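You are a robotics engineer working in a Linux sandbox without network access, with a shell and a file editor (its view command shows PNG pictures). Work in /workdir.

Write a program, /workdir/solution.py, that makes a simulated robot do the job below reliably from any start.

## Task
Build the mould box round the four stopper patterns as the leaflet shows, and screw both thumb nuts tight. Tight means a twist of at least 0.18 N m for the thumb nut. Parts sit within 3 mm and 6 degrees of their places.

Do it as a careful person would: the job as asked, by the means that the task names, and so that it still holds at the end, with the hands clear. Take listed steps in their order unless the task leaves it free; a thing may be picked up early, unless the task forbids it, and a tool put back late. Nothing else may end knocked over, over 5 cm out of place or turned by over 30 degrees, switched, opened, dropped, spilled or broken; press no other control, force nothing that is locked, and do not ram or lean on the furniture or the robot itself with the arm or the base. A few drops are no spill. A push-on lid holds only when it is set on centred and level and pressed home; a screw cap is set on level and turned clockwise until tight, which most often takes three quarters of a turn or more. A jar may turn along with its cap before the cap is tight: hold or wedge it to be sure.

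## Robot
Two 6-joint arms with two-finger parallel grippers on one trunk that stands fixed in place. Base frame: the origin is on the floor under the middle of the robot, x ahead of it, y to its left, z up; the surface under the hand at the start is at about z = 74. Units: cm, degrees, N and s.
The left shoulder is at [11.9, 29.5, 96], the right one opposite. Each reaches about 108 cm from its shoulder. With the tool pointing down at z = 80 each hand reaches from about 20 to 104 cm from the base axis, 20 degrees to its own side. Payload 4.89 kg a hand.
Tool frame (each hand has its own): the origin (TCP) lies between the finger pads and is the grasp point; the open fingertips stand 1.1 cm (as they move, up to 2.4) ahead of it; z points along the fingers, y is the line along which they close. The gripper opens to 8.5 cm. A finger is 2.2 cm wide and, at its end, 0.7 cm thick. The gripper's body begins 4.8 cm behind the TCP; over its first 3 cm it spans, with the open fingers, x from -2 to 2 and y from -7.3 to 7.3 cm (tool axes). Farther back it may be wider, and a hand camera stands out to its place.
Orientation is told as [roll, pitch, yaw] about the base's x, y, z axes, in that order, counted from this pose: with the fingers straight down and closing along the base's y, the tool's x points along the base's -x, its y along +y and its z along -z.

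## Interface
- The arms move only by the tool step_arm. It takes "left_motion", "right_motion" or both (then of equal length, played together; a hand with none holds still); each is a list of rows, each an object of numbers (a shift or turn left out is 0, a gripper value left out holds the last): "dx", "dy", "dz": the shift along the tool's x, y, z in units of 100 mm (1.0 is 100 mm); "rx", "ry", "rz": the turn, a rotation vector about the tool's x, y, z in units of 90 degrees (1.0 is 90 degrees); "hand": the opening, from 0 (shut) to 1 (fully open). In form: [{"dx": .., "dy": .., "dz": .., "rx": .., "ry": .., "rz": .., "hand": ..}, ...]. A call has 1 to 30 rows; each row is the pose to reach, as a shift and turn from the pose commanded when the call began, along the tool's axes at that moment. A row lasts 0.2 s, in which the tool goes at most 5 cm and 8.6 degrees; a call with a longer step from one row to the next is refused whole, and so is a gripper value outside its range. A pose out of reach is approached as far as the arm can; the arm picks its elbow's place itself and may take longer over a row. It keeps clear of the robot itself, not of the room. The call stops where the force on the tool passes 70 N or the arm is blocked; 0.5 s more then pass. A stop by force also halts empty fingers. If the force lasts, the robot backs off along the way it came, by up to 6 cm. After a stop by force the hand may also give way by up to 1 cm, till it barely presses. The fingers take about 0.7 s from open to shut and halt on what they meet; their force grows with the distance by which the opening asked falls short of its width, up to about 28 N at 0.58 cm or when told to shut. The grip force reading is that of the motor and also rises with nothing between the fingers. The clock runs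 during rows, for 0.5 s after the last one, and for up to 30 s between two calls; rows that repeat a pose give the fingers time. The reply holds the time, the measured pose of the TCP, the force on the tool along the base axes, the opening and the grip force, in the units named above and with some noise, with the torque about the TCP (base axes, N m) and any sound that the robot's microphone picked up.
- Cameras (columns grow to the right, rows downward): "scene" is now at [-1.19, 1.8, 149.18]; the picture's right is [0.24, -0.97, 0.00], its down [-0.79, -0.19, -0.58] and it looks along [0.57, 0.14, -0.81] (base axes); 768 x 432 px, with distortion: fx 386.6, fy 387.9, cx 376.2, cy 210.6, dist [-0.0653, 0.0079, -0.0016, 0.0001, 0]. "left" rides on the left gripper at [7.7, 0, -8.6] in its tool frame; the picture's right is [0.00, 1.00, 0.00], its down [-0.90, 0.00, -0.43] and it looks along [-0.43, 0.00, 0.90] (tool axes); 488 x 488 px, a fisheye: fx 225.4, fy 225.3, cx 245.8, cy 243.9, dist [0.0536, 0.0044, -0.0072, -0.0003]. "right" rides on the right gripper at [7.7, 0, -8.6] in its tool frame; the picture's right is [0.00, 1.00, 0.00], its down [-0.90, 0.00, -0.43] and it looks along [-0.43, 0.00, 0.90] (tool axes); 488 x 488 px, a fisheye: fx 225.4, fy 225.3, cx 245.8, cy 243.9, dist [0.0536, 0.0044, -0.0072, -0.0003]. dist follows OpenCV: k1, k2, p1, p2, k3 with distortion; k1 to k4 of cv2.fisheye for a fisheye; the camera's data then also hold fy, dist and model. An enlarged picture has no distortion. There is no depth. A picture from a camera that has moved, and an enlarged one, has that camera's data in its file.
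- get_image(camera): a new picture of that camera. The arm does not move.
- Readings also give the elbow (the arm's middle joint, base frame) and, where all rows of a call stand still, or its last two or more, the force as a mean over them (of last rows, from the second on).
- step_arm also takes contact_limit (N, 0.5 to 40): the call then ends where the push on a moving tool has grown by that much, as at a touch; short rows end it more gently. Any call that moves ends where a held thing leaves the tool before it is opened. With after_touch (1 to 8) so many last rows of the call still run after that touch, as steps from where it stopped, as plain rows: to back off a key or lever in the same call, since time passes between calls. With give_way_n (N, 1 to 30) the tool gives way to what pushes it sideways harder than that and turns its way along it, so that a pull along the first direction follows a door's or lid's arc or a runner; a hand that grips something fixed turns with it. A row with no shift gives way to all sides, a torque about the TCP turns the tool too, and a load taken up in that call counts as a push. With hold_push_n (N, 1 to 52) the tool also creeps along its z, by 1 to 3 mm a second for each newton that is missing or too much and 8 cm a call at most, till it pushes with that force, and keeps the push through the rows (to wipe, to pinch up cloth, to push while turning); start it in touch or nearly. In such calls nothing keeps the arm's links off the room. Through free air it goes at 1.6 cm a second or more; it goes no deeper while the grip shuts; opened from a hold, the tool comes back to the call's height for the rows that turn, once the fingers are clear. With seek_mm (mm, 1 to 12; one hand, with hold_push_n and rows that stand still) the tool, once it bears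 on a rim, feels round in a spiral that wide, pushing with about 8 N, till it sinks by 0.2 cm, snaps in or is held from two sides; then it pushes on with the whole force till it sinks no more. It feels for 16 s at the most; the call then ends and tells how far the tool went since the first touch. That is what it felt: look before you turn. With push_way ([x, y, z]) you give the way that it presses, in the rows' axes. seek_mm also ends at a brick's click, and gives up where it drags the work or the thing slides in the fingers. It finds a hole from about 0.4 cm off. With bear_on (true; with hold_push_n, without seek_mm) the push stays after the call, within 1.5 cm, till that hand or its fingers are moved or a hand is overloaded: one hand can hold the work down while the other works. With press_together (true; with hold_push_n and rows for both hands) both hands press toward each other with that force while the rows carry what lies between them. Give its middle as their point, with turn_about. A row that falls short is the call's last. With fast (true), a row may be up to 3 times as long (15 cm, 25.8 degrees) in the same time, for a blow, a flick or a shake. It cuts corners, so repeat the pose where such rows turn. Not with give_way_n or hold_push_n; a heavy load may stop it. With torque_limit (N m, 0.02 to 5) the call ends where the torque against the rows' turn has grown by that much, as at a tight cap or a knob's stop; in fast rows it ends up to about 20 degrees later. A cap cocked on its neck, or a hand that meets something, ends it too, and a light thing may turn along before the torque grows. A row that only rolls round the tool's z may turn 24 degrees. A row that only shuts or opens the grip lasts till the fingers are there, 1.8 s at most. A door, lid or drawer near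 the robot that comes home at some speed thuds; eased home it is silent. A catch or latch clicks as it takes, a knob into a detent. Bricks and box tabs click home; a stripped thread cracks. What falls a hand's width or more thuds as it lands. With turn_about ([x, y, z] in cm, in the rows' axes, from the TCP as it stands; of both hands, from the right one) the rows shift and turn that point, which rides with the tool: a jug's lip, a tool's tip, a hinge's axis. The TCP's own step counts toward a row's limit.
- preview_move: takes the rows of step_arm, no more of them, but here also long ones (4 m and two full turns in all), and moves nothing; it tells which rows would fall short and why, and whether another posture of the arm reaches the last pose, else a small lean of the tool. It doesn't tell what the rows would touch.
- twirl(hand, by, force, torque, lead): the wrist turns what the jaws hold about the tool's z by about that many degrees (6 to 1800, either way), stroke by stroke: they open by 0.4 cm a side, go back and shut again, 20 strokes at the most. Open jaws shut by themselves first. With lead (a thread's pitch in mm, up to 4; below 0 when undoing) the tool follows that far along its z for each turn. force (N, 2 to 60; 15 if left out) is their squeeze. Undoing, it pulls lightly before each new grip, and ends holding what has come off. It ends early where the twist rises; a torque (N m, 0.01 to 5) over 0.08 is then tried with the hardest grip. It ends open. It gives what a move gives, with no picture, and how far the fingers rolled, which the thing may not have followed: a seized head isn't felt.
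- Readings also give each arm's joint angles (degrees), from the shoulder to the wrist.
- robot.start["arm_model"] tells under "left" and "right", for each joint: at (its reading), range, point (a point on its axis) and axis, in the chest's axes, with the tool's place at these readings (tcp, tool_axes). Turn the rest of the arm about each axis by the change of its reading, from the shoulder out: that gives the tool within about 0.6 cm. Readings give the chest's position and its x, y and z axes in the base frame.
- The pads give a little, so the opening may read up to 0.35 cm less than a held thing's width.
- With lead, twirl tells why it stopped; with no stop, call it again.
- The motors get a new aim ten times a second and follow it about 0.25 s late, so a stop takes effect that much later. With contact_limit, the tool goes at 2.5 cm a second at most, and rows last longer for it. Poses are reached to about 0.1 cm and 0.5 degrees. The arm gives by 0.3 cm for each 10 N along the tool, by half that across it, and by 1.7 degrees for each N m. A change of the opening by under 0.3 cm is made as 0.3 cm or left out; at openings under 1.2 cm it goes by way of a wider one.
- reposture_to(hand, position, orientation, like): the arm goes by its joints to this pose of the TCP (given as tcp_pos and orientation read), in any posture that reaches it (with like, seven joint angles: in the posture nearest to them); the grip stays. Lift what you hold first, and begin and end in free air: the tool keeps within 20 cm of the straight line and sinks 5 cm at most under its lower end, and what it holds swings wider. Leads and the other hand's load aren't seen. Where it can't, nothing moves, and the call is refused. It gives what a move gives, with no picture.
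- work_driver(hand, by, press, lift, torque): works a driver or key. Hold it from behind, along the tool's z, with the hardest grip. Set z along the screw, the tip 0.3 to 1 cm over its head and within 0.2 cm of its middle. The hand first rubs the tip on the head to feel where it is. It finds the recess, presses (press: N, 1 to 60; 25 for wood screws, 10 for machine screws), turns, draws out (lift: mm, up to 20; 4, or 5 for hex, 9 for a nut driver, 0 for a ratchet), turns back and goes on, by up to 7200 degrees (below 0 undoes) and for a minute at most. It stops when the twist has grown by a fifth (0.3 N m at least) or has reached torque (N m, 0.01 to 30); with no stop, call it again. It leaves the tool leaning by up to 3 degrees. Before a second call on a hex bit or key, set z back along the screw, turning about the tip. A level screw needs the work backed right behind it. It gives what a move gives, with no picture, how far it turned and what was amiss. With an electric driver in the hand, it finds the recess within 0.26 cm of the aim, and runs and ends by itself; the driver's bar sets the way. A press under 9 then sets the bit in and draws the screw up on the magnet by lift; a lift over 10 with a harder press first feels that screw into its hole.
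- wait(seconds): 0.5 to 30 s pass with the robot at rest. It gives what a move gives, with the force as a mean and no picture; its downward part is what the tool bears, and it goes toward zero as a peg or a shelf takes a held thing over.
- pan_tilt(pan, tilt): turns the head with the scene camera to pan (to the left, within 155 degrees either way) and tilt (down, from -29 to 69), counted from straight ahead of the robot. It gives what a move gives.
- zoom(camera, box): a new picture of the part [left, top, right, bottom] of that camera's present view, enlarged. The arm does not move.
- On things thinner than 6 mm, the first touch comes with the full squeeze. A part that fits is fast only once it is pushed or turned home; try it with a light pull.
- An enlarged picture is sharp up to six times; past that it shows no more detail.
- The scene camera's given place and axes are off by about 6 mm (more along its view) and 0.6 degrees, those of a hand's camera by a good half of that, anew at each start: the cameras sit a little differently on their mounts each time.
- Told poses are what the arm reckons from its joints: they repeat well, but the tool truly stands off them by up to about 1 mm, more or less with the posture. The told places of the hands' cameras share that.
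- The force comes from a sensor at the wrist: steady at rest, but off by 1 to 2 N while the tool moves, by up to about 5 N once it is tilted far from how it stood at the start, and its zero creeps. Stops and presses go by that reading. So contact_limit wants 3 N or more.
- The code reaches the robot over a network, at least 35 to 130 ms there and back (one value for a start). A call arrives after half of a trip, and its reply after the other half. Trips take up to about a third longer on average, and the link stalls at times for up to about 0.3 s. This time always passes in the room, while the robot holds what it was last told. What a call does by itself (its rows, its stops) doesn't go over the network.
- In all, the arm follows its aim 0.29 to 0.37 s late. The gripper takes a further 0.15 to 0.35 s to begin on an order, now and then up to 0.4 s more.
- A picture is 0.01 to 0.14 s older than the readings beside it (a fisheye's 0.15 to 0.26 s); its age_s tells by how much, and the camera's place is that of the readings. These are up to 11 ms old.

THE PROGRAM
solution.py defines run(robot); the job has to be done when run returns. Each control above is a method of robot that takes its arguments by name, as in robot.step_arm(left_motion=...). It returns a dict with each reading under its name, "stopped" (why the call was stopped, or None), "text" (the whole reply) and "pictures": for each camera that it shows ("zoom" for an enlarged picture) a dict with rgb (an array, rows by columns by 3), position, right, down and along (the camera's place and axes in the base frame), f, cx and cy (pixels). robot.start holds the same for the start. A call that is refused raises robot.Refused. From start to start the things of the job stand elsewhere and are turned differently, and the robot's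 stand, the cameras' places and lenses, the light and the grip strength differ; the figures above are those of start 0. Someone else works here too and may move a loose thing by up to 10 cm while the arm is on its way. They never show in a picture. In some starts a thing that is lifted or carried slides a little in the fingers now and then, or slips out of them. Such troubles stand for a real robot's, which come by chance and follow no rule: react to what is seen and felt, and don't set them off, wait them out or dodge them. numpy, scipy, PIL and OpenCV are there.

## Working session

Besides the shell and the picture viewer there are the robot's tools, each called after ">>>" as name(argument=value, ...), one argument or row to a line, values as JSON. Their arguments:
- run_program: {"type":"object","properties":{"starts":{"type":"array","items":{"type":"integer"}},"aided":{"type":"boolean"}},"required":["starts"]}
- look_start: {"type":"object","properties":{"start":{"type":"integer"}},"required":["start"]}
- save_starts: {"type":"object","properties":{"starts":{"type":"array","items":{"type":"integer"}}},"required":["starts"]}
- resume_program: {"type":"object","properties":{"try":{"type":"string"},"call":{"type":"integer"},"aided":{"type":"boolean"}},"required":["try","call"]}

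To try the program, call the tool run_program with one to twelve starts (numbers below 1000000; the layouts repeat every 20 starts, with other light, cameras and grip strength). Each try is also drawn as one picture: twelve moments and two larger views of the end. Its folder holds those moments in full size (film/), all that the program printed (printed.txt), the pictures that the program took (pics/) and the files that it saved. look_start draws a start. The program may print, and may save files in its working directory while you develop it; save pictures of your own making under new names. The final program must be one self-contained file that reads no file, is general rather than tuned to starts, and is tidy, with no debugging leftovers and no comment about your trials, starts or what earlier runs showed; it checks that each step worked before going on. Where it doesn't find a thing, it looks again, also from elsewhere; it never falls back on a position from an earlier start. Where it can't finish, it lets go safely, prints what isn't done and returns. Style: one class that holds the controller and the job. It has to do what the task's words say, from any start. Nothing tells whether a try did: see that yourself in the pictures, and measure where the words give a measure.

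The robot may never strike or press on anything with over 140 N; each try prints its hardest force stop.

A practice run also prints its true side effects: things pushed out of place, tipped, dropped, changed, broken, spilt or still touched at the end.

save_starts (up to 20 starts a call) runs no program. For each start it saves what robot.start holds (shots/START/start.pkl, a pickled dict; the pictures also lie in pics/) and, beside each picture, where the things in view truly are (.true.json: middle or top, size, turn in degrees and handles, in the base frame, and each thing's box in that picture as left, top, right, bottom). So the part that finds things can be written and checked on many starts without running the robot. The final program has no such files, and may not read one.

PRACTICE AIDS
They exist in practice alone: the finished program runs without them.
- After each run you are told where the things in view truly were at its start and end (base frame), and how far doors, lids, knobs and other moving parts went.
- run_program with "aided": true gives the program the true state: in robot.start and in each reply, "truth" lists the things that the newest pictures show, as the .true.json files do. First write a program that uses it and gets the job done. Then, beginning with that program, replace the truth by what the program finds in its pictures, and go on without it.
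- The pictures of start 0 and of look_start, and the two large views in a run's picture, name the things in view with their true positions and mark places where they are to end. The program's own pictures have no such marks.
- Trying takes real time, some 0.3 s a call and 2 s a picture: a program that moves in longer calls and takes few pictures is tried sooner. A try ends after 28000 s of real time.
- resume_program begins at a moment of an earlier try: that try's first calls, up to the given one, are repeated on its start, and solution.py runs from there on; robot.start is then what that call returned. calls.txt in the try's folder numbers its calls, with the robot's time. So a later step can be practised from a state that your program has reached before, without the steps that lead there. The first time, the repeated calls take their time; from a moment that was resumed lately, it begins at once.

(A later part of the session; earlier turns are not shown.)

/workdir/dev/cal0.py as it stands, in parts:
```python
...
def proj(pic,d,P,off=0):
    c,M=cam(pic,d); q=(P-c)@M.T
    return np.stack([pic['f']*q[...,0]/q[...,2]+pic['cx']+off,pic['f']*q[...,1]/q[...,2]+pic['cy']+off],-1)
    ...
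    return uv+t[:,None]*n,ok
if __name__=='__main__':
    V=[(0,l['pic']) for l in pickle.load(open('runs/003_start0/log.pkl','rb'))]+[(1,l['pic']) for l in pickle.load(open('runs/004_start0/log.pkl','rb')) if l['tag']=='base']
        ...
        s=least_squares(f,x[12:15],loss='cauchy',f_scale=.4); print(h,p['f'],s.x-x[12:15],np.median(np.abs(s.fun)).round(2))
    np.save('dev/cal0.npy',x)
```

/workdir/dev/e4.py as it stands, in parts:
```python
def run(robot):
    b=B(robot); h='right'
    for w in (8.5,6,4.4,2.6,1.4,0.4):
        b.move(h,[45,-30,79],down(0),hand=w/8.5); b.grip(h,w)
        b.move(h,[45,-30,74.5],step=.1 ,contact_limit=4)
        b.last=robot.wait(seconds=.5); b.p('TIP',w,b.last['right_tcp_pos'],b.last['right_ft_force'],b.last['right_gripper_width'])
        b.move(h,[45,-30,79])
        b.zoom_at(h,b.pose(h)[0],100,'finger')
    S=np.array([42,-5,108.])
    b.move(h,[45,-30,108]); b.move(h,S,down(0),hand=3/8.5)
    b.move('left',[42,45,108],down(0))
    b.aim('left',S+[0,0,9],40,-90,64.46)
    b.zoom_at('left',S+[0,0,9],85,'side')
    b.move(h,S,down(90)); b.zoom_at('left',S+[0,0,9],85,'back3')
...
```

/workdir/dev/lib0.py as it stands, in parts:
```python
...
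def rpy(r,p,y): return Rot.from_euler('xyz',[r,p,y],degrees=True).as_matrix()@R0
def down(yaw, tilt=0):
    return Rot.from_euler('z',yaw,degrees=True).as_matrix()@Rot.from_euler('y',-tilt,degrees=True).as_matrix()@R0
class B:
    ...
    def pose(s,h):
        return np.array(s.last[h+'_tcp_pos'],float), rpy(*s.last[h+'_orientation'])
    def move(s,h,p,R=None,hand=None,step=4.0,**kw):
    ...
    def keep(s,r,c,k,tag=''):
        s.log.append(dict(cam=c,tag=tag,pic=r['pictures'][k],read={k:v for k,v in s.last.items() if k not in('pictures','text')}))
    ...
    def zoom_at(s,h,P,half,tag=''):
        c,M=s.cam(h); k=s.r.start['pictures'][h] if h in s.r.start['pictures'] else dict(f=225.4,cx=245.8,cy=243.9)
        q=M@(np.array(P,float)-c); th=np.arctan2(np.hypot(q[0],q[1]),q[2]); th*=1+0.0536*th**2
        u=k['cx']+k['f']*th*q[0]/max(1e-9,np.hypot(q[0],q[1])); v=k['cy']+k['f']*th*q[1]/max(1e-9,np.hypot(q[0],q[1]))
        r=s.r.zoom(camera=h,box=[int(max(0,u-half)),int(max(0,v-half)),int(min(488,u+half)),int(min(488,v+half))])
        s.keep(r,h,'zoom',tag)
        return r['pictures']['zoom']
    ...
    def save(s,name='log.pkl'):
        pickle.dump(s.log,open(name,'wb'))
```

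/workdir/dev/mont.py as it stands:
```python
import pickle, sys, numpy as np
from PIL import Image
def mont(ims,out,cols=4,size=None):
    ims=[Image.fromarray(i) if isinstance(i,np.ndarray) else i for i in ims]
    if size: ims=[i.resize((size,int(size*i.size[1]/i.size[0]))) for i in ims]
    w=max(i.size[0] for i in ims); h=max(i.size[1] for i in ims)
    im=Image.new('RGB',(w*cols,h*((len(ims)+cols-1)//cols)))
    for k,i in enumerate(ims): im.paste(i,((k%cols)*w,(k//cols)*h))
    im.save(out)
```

View /workdir/view/a.png

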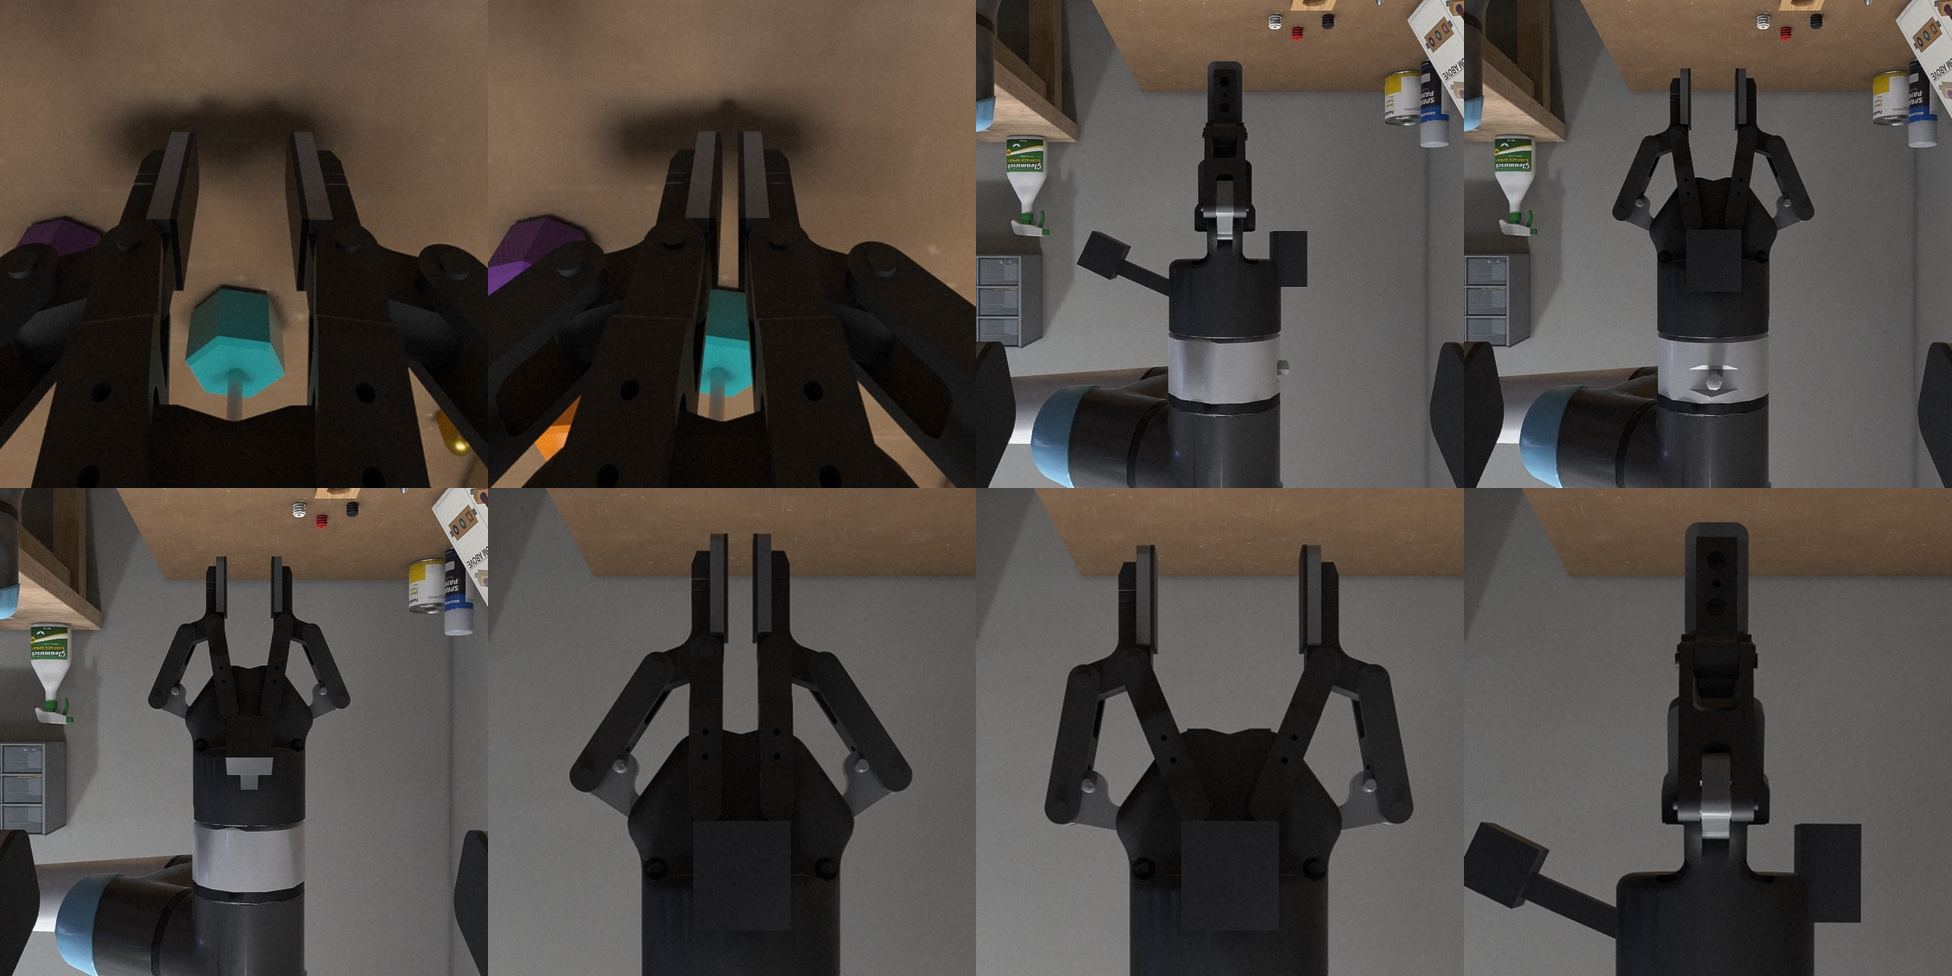

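View /workdir/view/b.png

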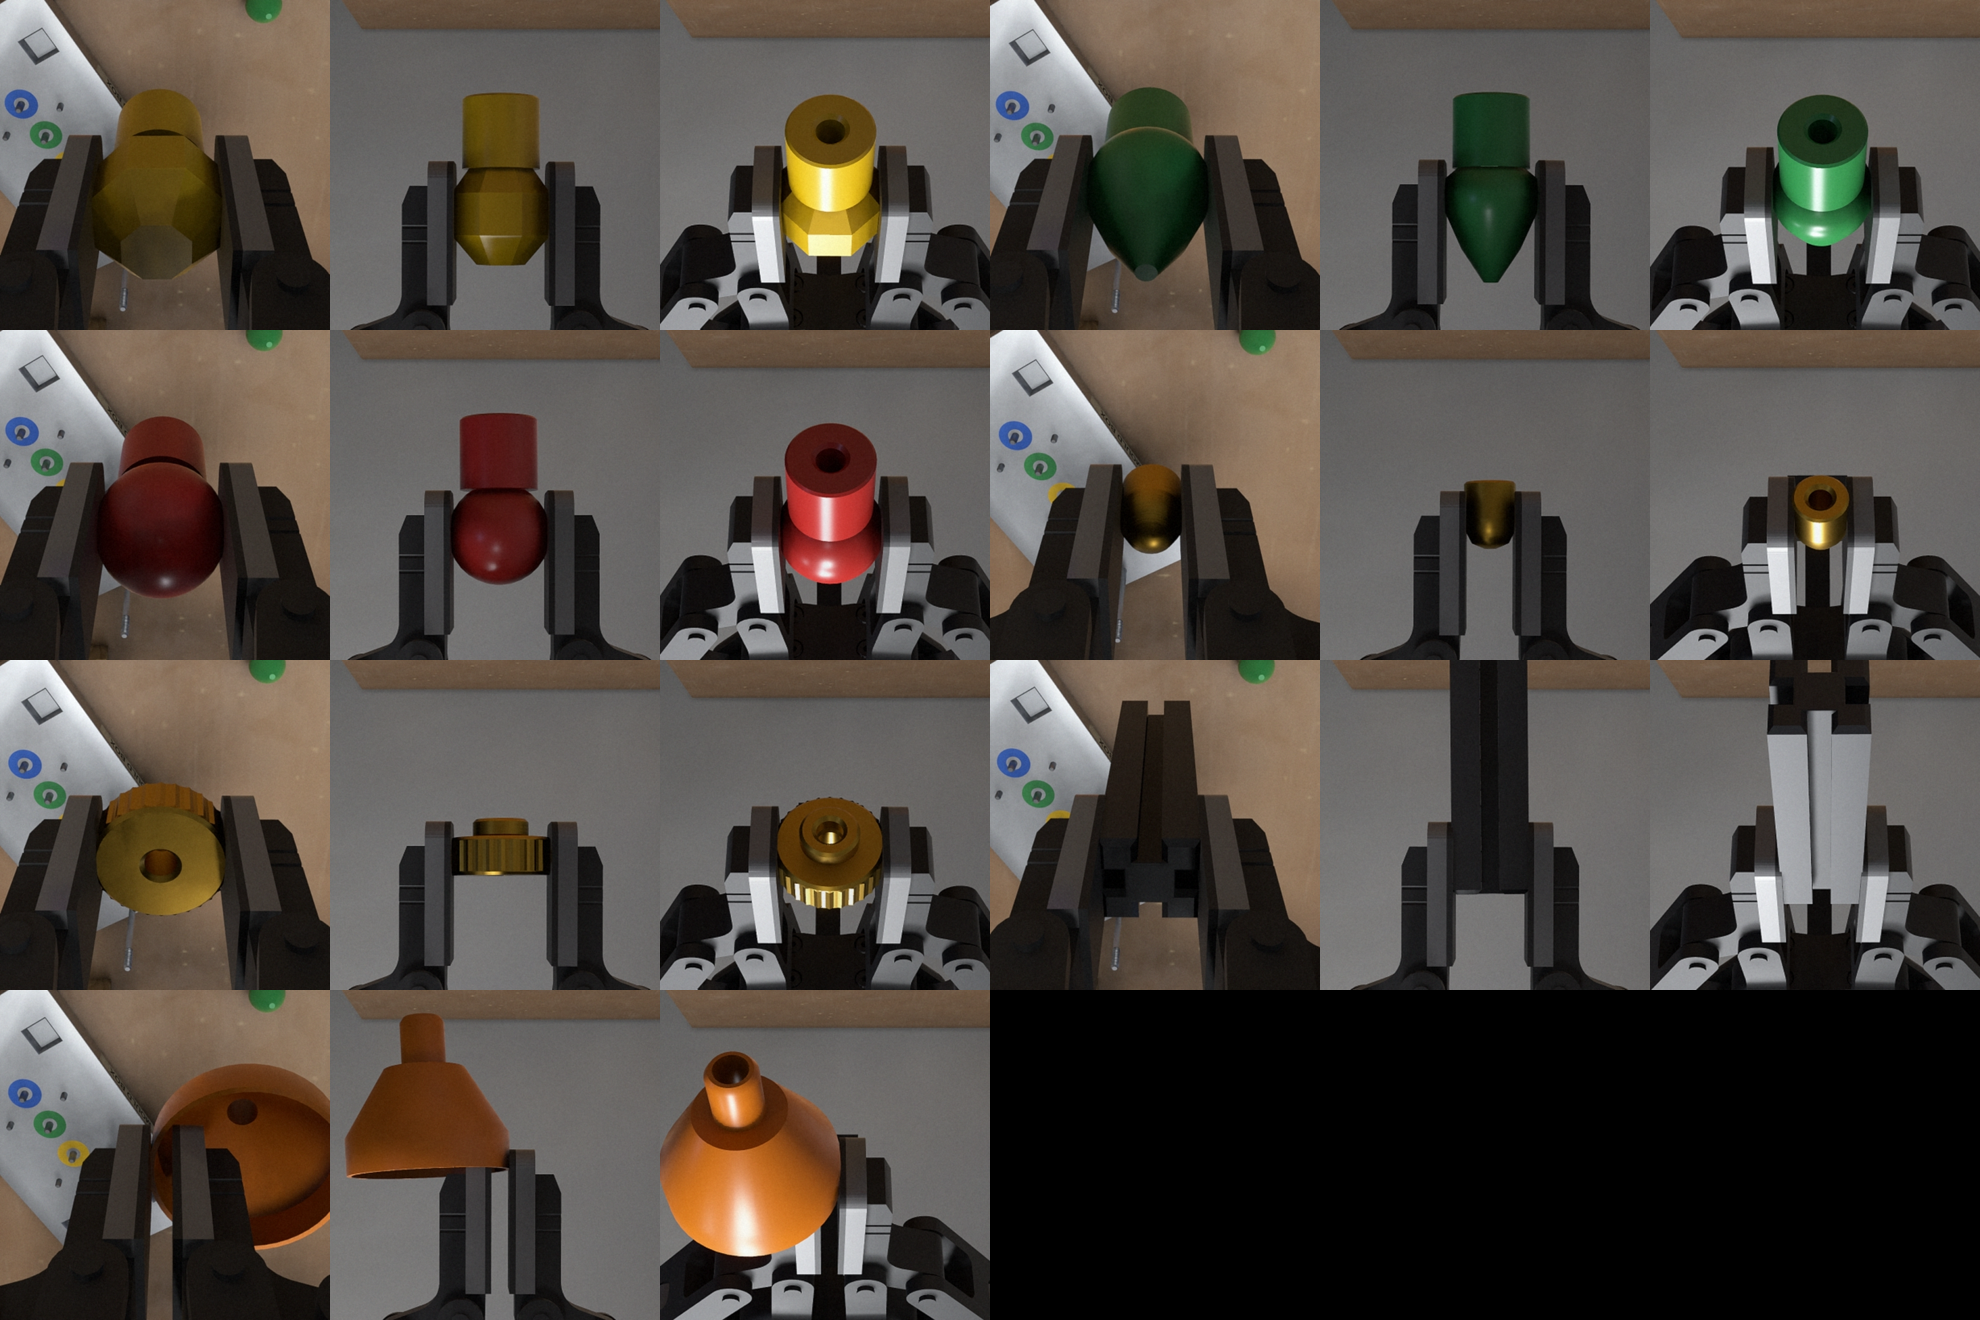

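```bash
cd /workdir
cat > dev/rect.py <<'EOF'
import sys; sys.path.insert(0,'dev')
from cal0 import *
from lib0 import rpy
X=np.load('dev/cal0.npy'); D={'right':X[:6],'left':X[6:12]}
def rect(l,O,ex,ey,xr,yr,sc=100,grid=1,gamma=.6):
    xs=np.arange(xr[0],xr[1],1/sc); ys=np.arange(yr[1],yr[0],-1/sc)
    P=O+xs[None,:,None]*ex+ys[:,None,None]*ey
    uv=proj(l['pic'],D[l['cam']],P,-.5).astype(np.float32)
    im=cv2.remap(l['pic']['rgb'],uv[...,0],uv[...,1],cv2.INTER_CUBIC)
    im=(255*(im/255.)**gamma).astype(np.uint8)
    for x in np.arange(np.ceil(xr[0]),xr[1],grid):
        u=int(round((x-xr[0])*sc)); im[::4,u]=(255,255,255); cv2.putText(im,'%g'%x,(u+2,12),0,.4,(255,255,0))
    for y in np.arange(np.ceil(yr[0]),yr[1],grid):
        v=min(len(ys)-1,int(round((yr[1]-y)*sc))); im[v,::4]=(255,255,255); cv2.putText(im,'%g'%y,(2,v-2),0,.4,(255,255,0))
    return im
if __name__=='__main__':
    L=pickle.load(open('runs/006_start0/log.pkl','rb'))
    def tool(l): return np.array(l['read']['right_tcp_pos']),rpy(*l['read']['right_orientation'])
    out=[]
    for i,ax in((6,0),(7,1),(10,1),(11,0)):
        p,R=tool(L[i]); out.append(rect(L[i],p,R[:,ax],-R[:,2],(-11,11) if i<8 else (-8,8),(-3,24) if i<8 else (-3,14),sc=22 if i<8 else 30,grid=2 if i<8 else 1,gamma=.45))
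    mont(out,'view/a.png')
    out=[]
    for i,z in((14,78.2),(18,78.2),(22,78.4),(26,76.8),(30,76.5),(38,80.3)):
        p,R=tool(L[i]); out.append(rect(L[i],p-[0,0,z-74]+(R[:,1]*2.2 if i==38 else 0),R[:,1],-R[:,2],(-2.8,2.8),(-.5,5.5),sc=100,grid=.5))
    mont(out,'view/b.png',cols=3)
EOF
python3 dev/rect.py
```

```text
(no output)
```

View /workdir/view/a.png

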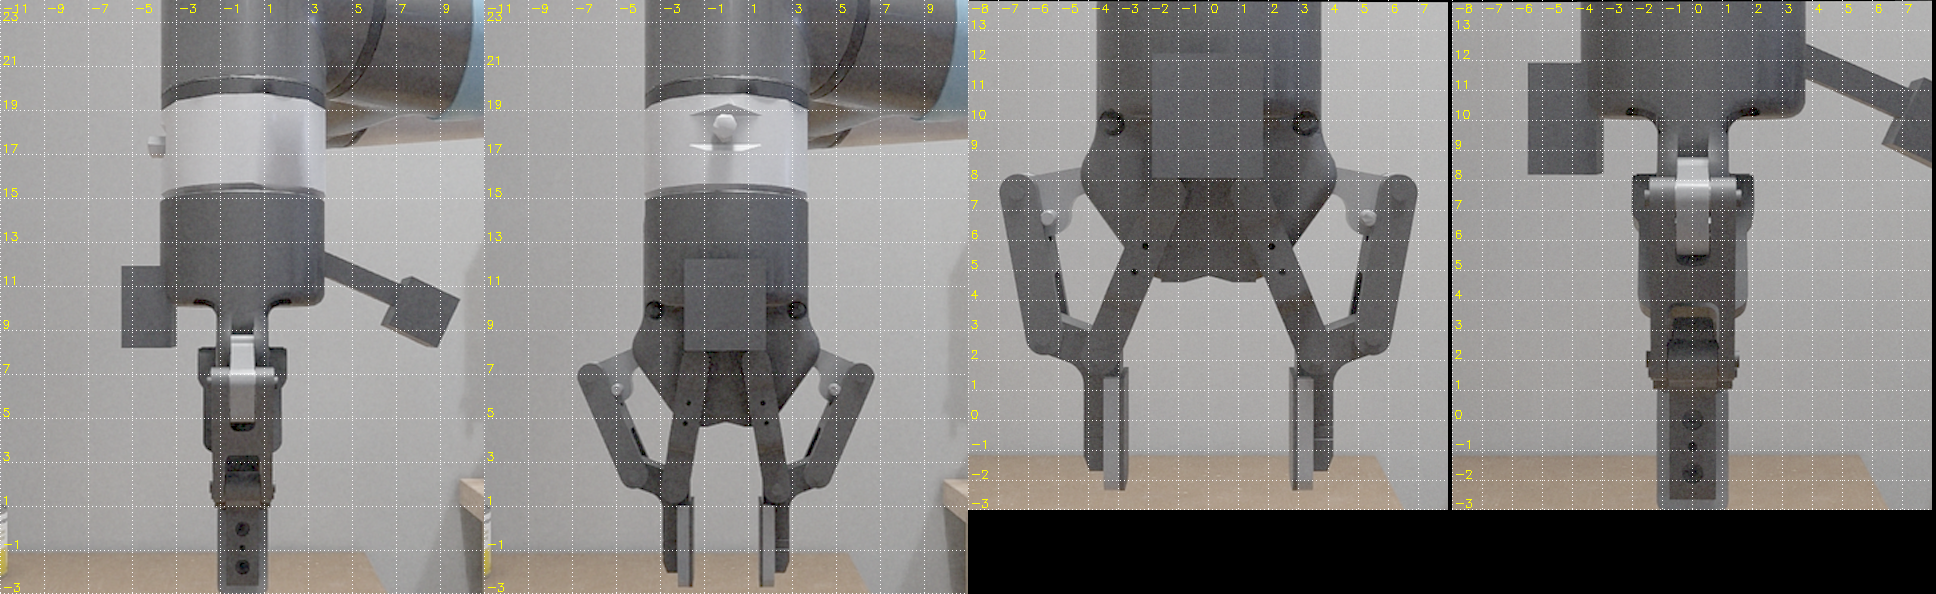

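View /workdir/view/b.png

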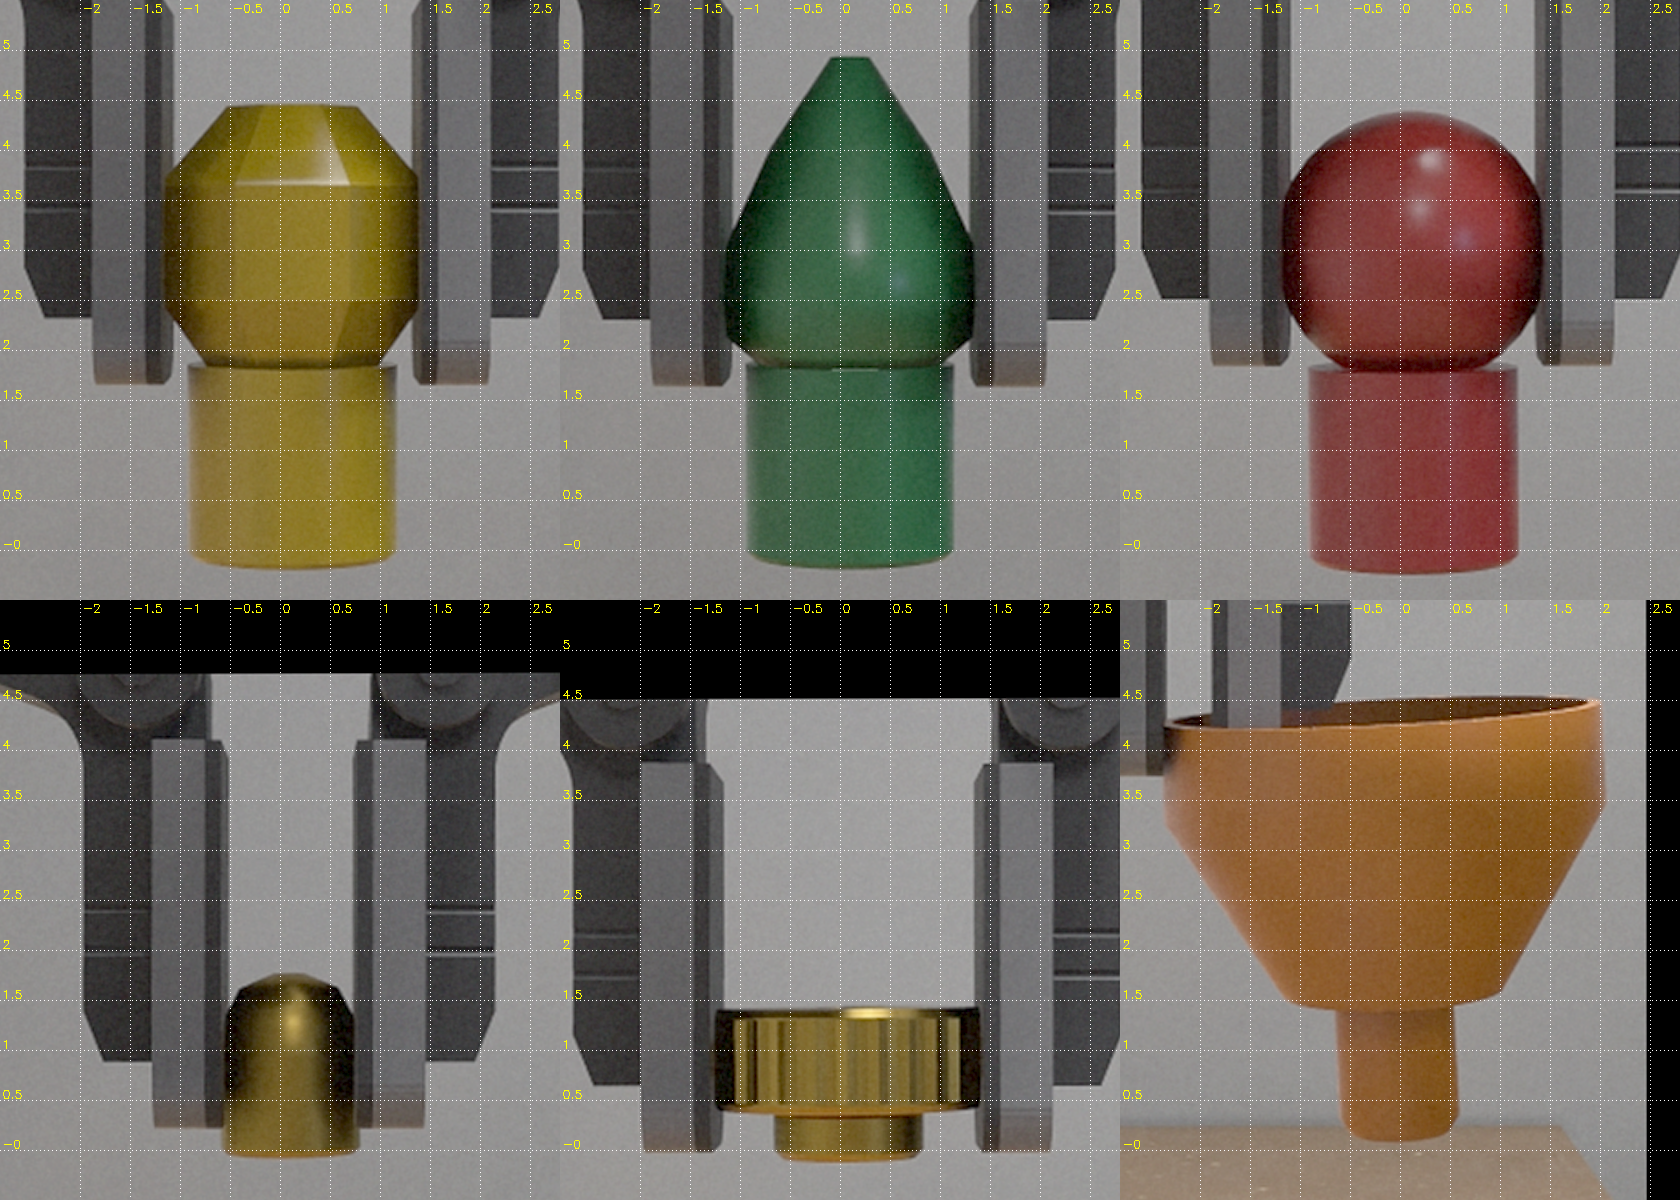

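```bash
cd /workdir
cat > dev/t.py <<'EOF'
import sys; sys.path.insert(0,'dev')
from rect import *
L=pickle.load(open('runs/004_start0/log.pkl','rb')); L3=pickle.load(open('runs/003_start0/log.pkl','rb')); L6=pickle.load(open('runs/006_start0/log.pkl','rb'))
def ax(y): y=np.radians(y); return np.array([np.cos(y),np.sin(y),0]),np.array([-np.sin(y),np.cos(y),0])
ex,ey=ax(-59.4); B=np.array([51.093,14.504,75.75]); ez=np.array([0,0,1.])
out=[rect(L[12],np.array([67.9,-1.9,80.95]),*ax(46),(-1.5,1.5),(-1.5,1.5),sc=160,grid=.5),
 rect(L3[17],B+ex*8.5+ey*4.2,ex,ey,(-2,1),(-1.5,1.5),sc=160,grid=.5),
 rect(L[36],B-ex*11.5,ex,ez,(-5,5),(-1,9),sc=48,grid=1),
 rect(L[35],B,ex,ez,(-6,6),(-6,6),sc=40,grid=1),
 rect(L[24],np.array([64.5,33.5,74]),ax(30)[1],ez,(-2.5,2.5),(-1,5),sc=80,grid=.5),
 rect(L[15],np.array([52.5,-13.3,75.45]),*ax(0),(-2,2),(-2,2),sc=120,grid=.5),
 rect(L3[7],B,ex,ey,(0,6),(-3,3),sc=80,grid=.5),
 rect(L[21],np.array([69,-13.3,76]),*ax(0),(-3,3),(-3,3),sc=80,grid=1),
]
mont(out,'view/a.png')
EOF
python3 dev/t.py
```

```text
(no output)
```

View /workdir/view/a.png

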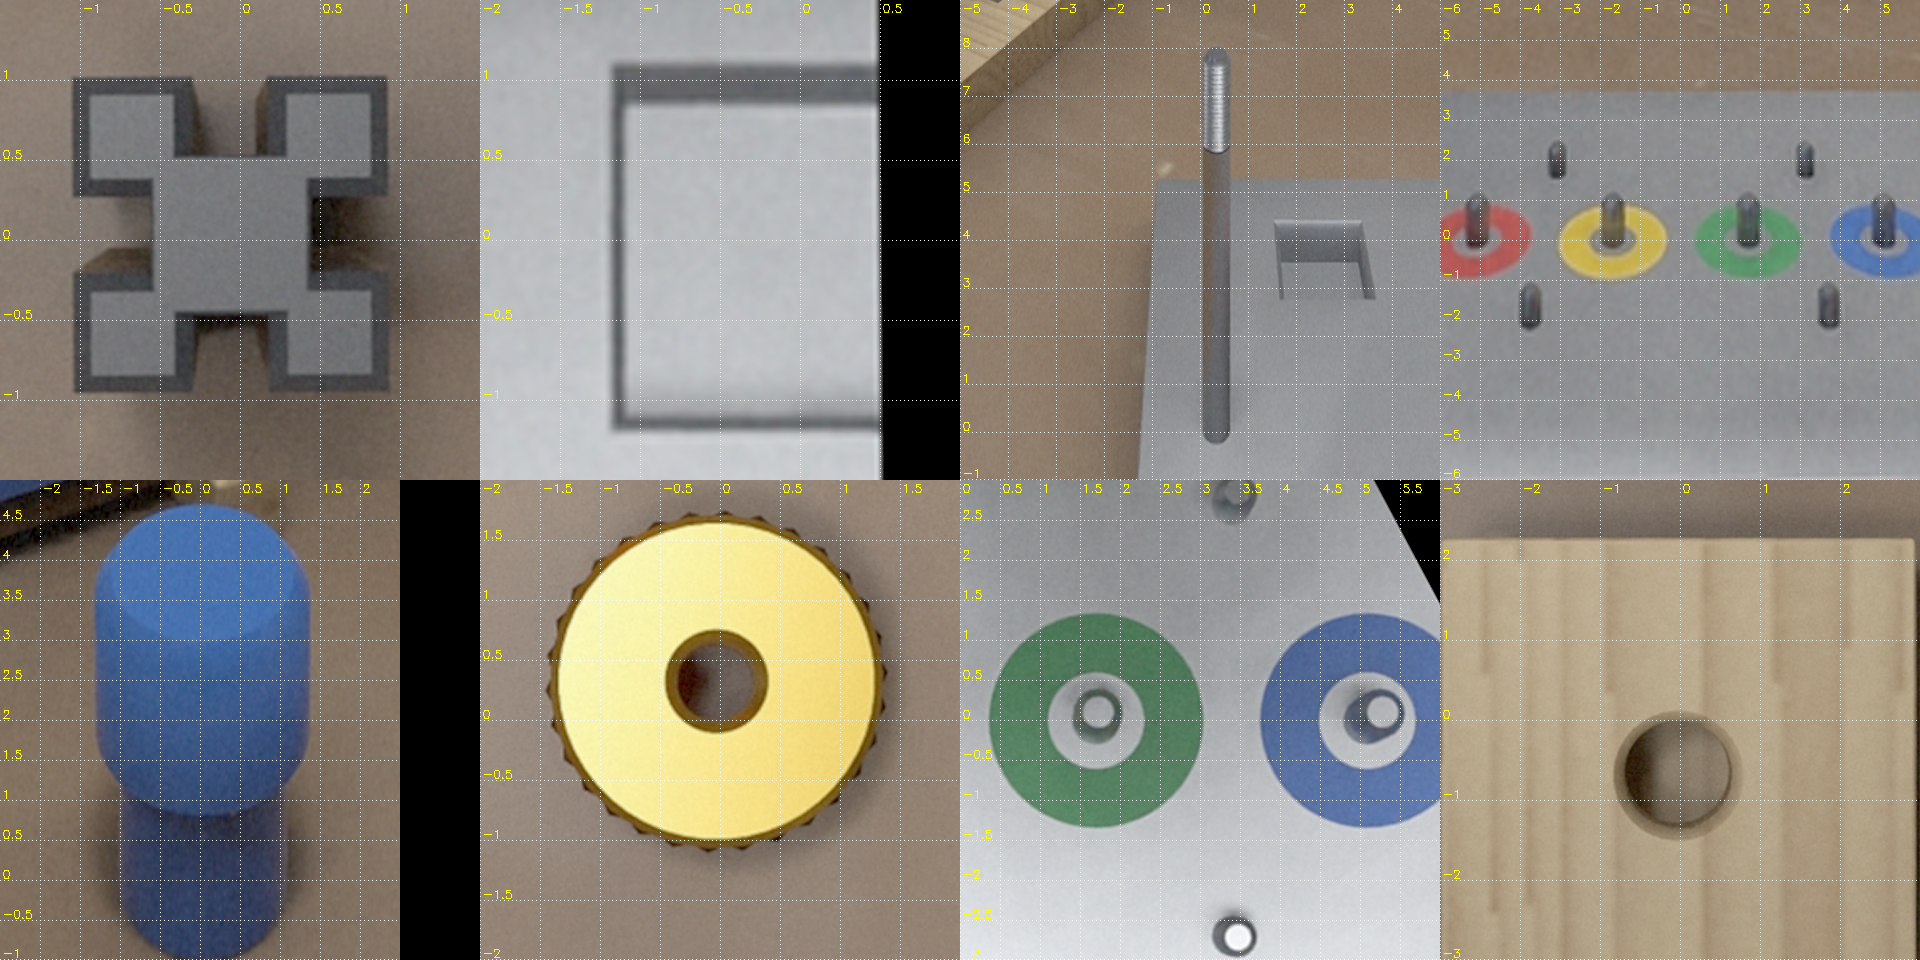

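```bash
cd /workdir; cat > dev/e5.py <<'EOF'
def run(robot):
    b=B(robot)
    t=[t for t in robot.start['truth'] if t['name']=='mould box base'][0]
    base=np.array([t['centre'][0],t['centre'][1],75.75])
    for h,s in(('left',1),('right',-1)):
        p,_=b.pose(h); b.move(h,[p[0],p[1],110]); b.move(h,[42,62*s,110],down(0))
    for h,s,ys in(('left',1,(54,34,14)),('right',-1,(-42,-23,-4))):
        for i,y in enumerate(ys):
            for x in (44,61,78)[::1 if i%2==0 else -1]:
                b.move(h,[x,y,108],down(0))
                r=robot.zoom(camera=h,box=[121,58,371,308]); b.keep(r,h,'zoom','survey')
        for yaw in (-135,-45,45,135):
            yaw-=s*25
            R=down(yaw); p=base+R[:,0]*3+[0,0,27]
            b.move(h,p,down(yaw*0.5+0.5*getattr(b,'y',0)));b.move(h,p,R); b.y=yaw
            b.zoom_at(h,base,90,'cal')
        b.move(h,[50,20*s,110],down(yaw/2)); b.move(h,[42,62*s,110],down(0)); b.y=0
    b.save()
EOF
cat dev/lib0.py dev/e5.py > solution.py
```

```text
(no output)
```

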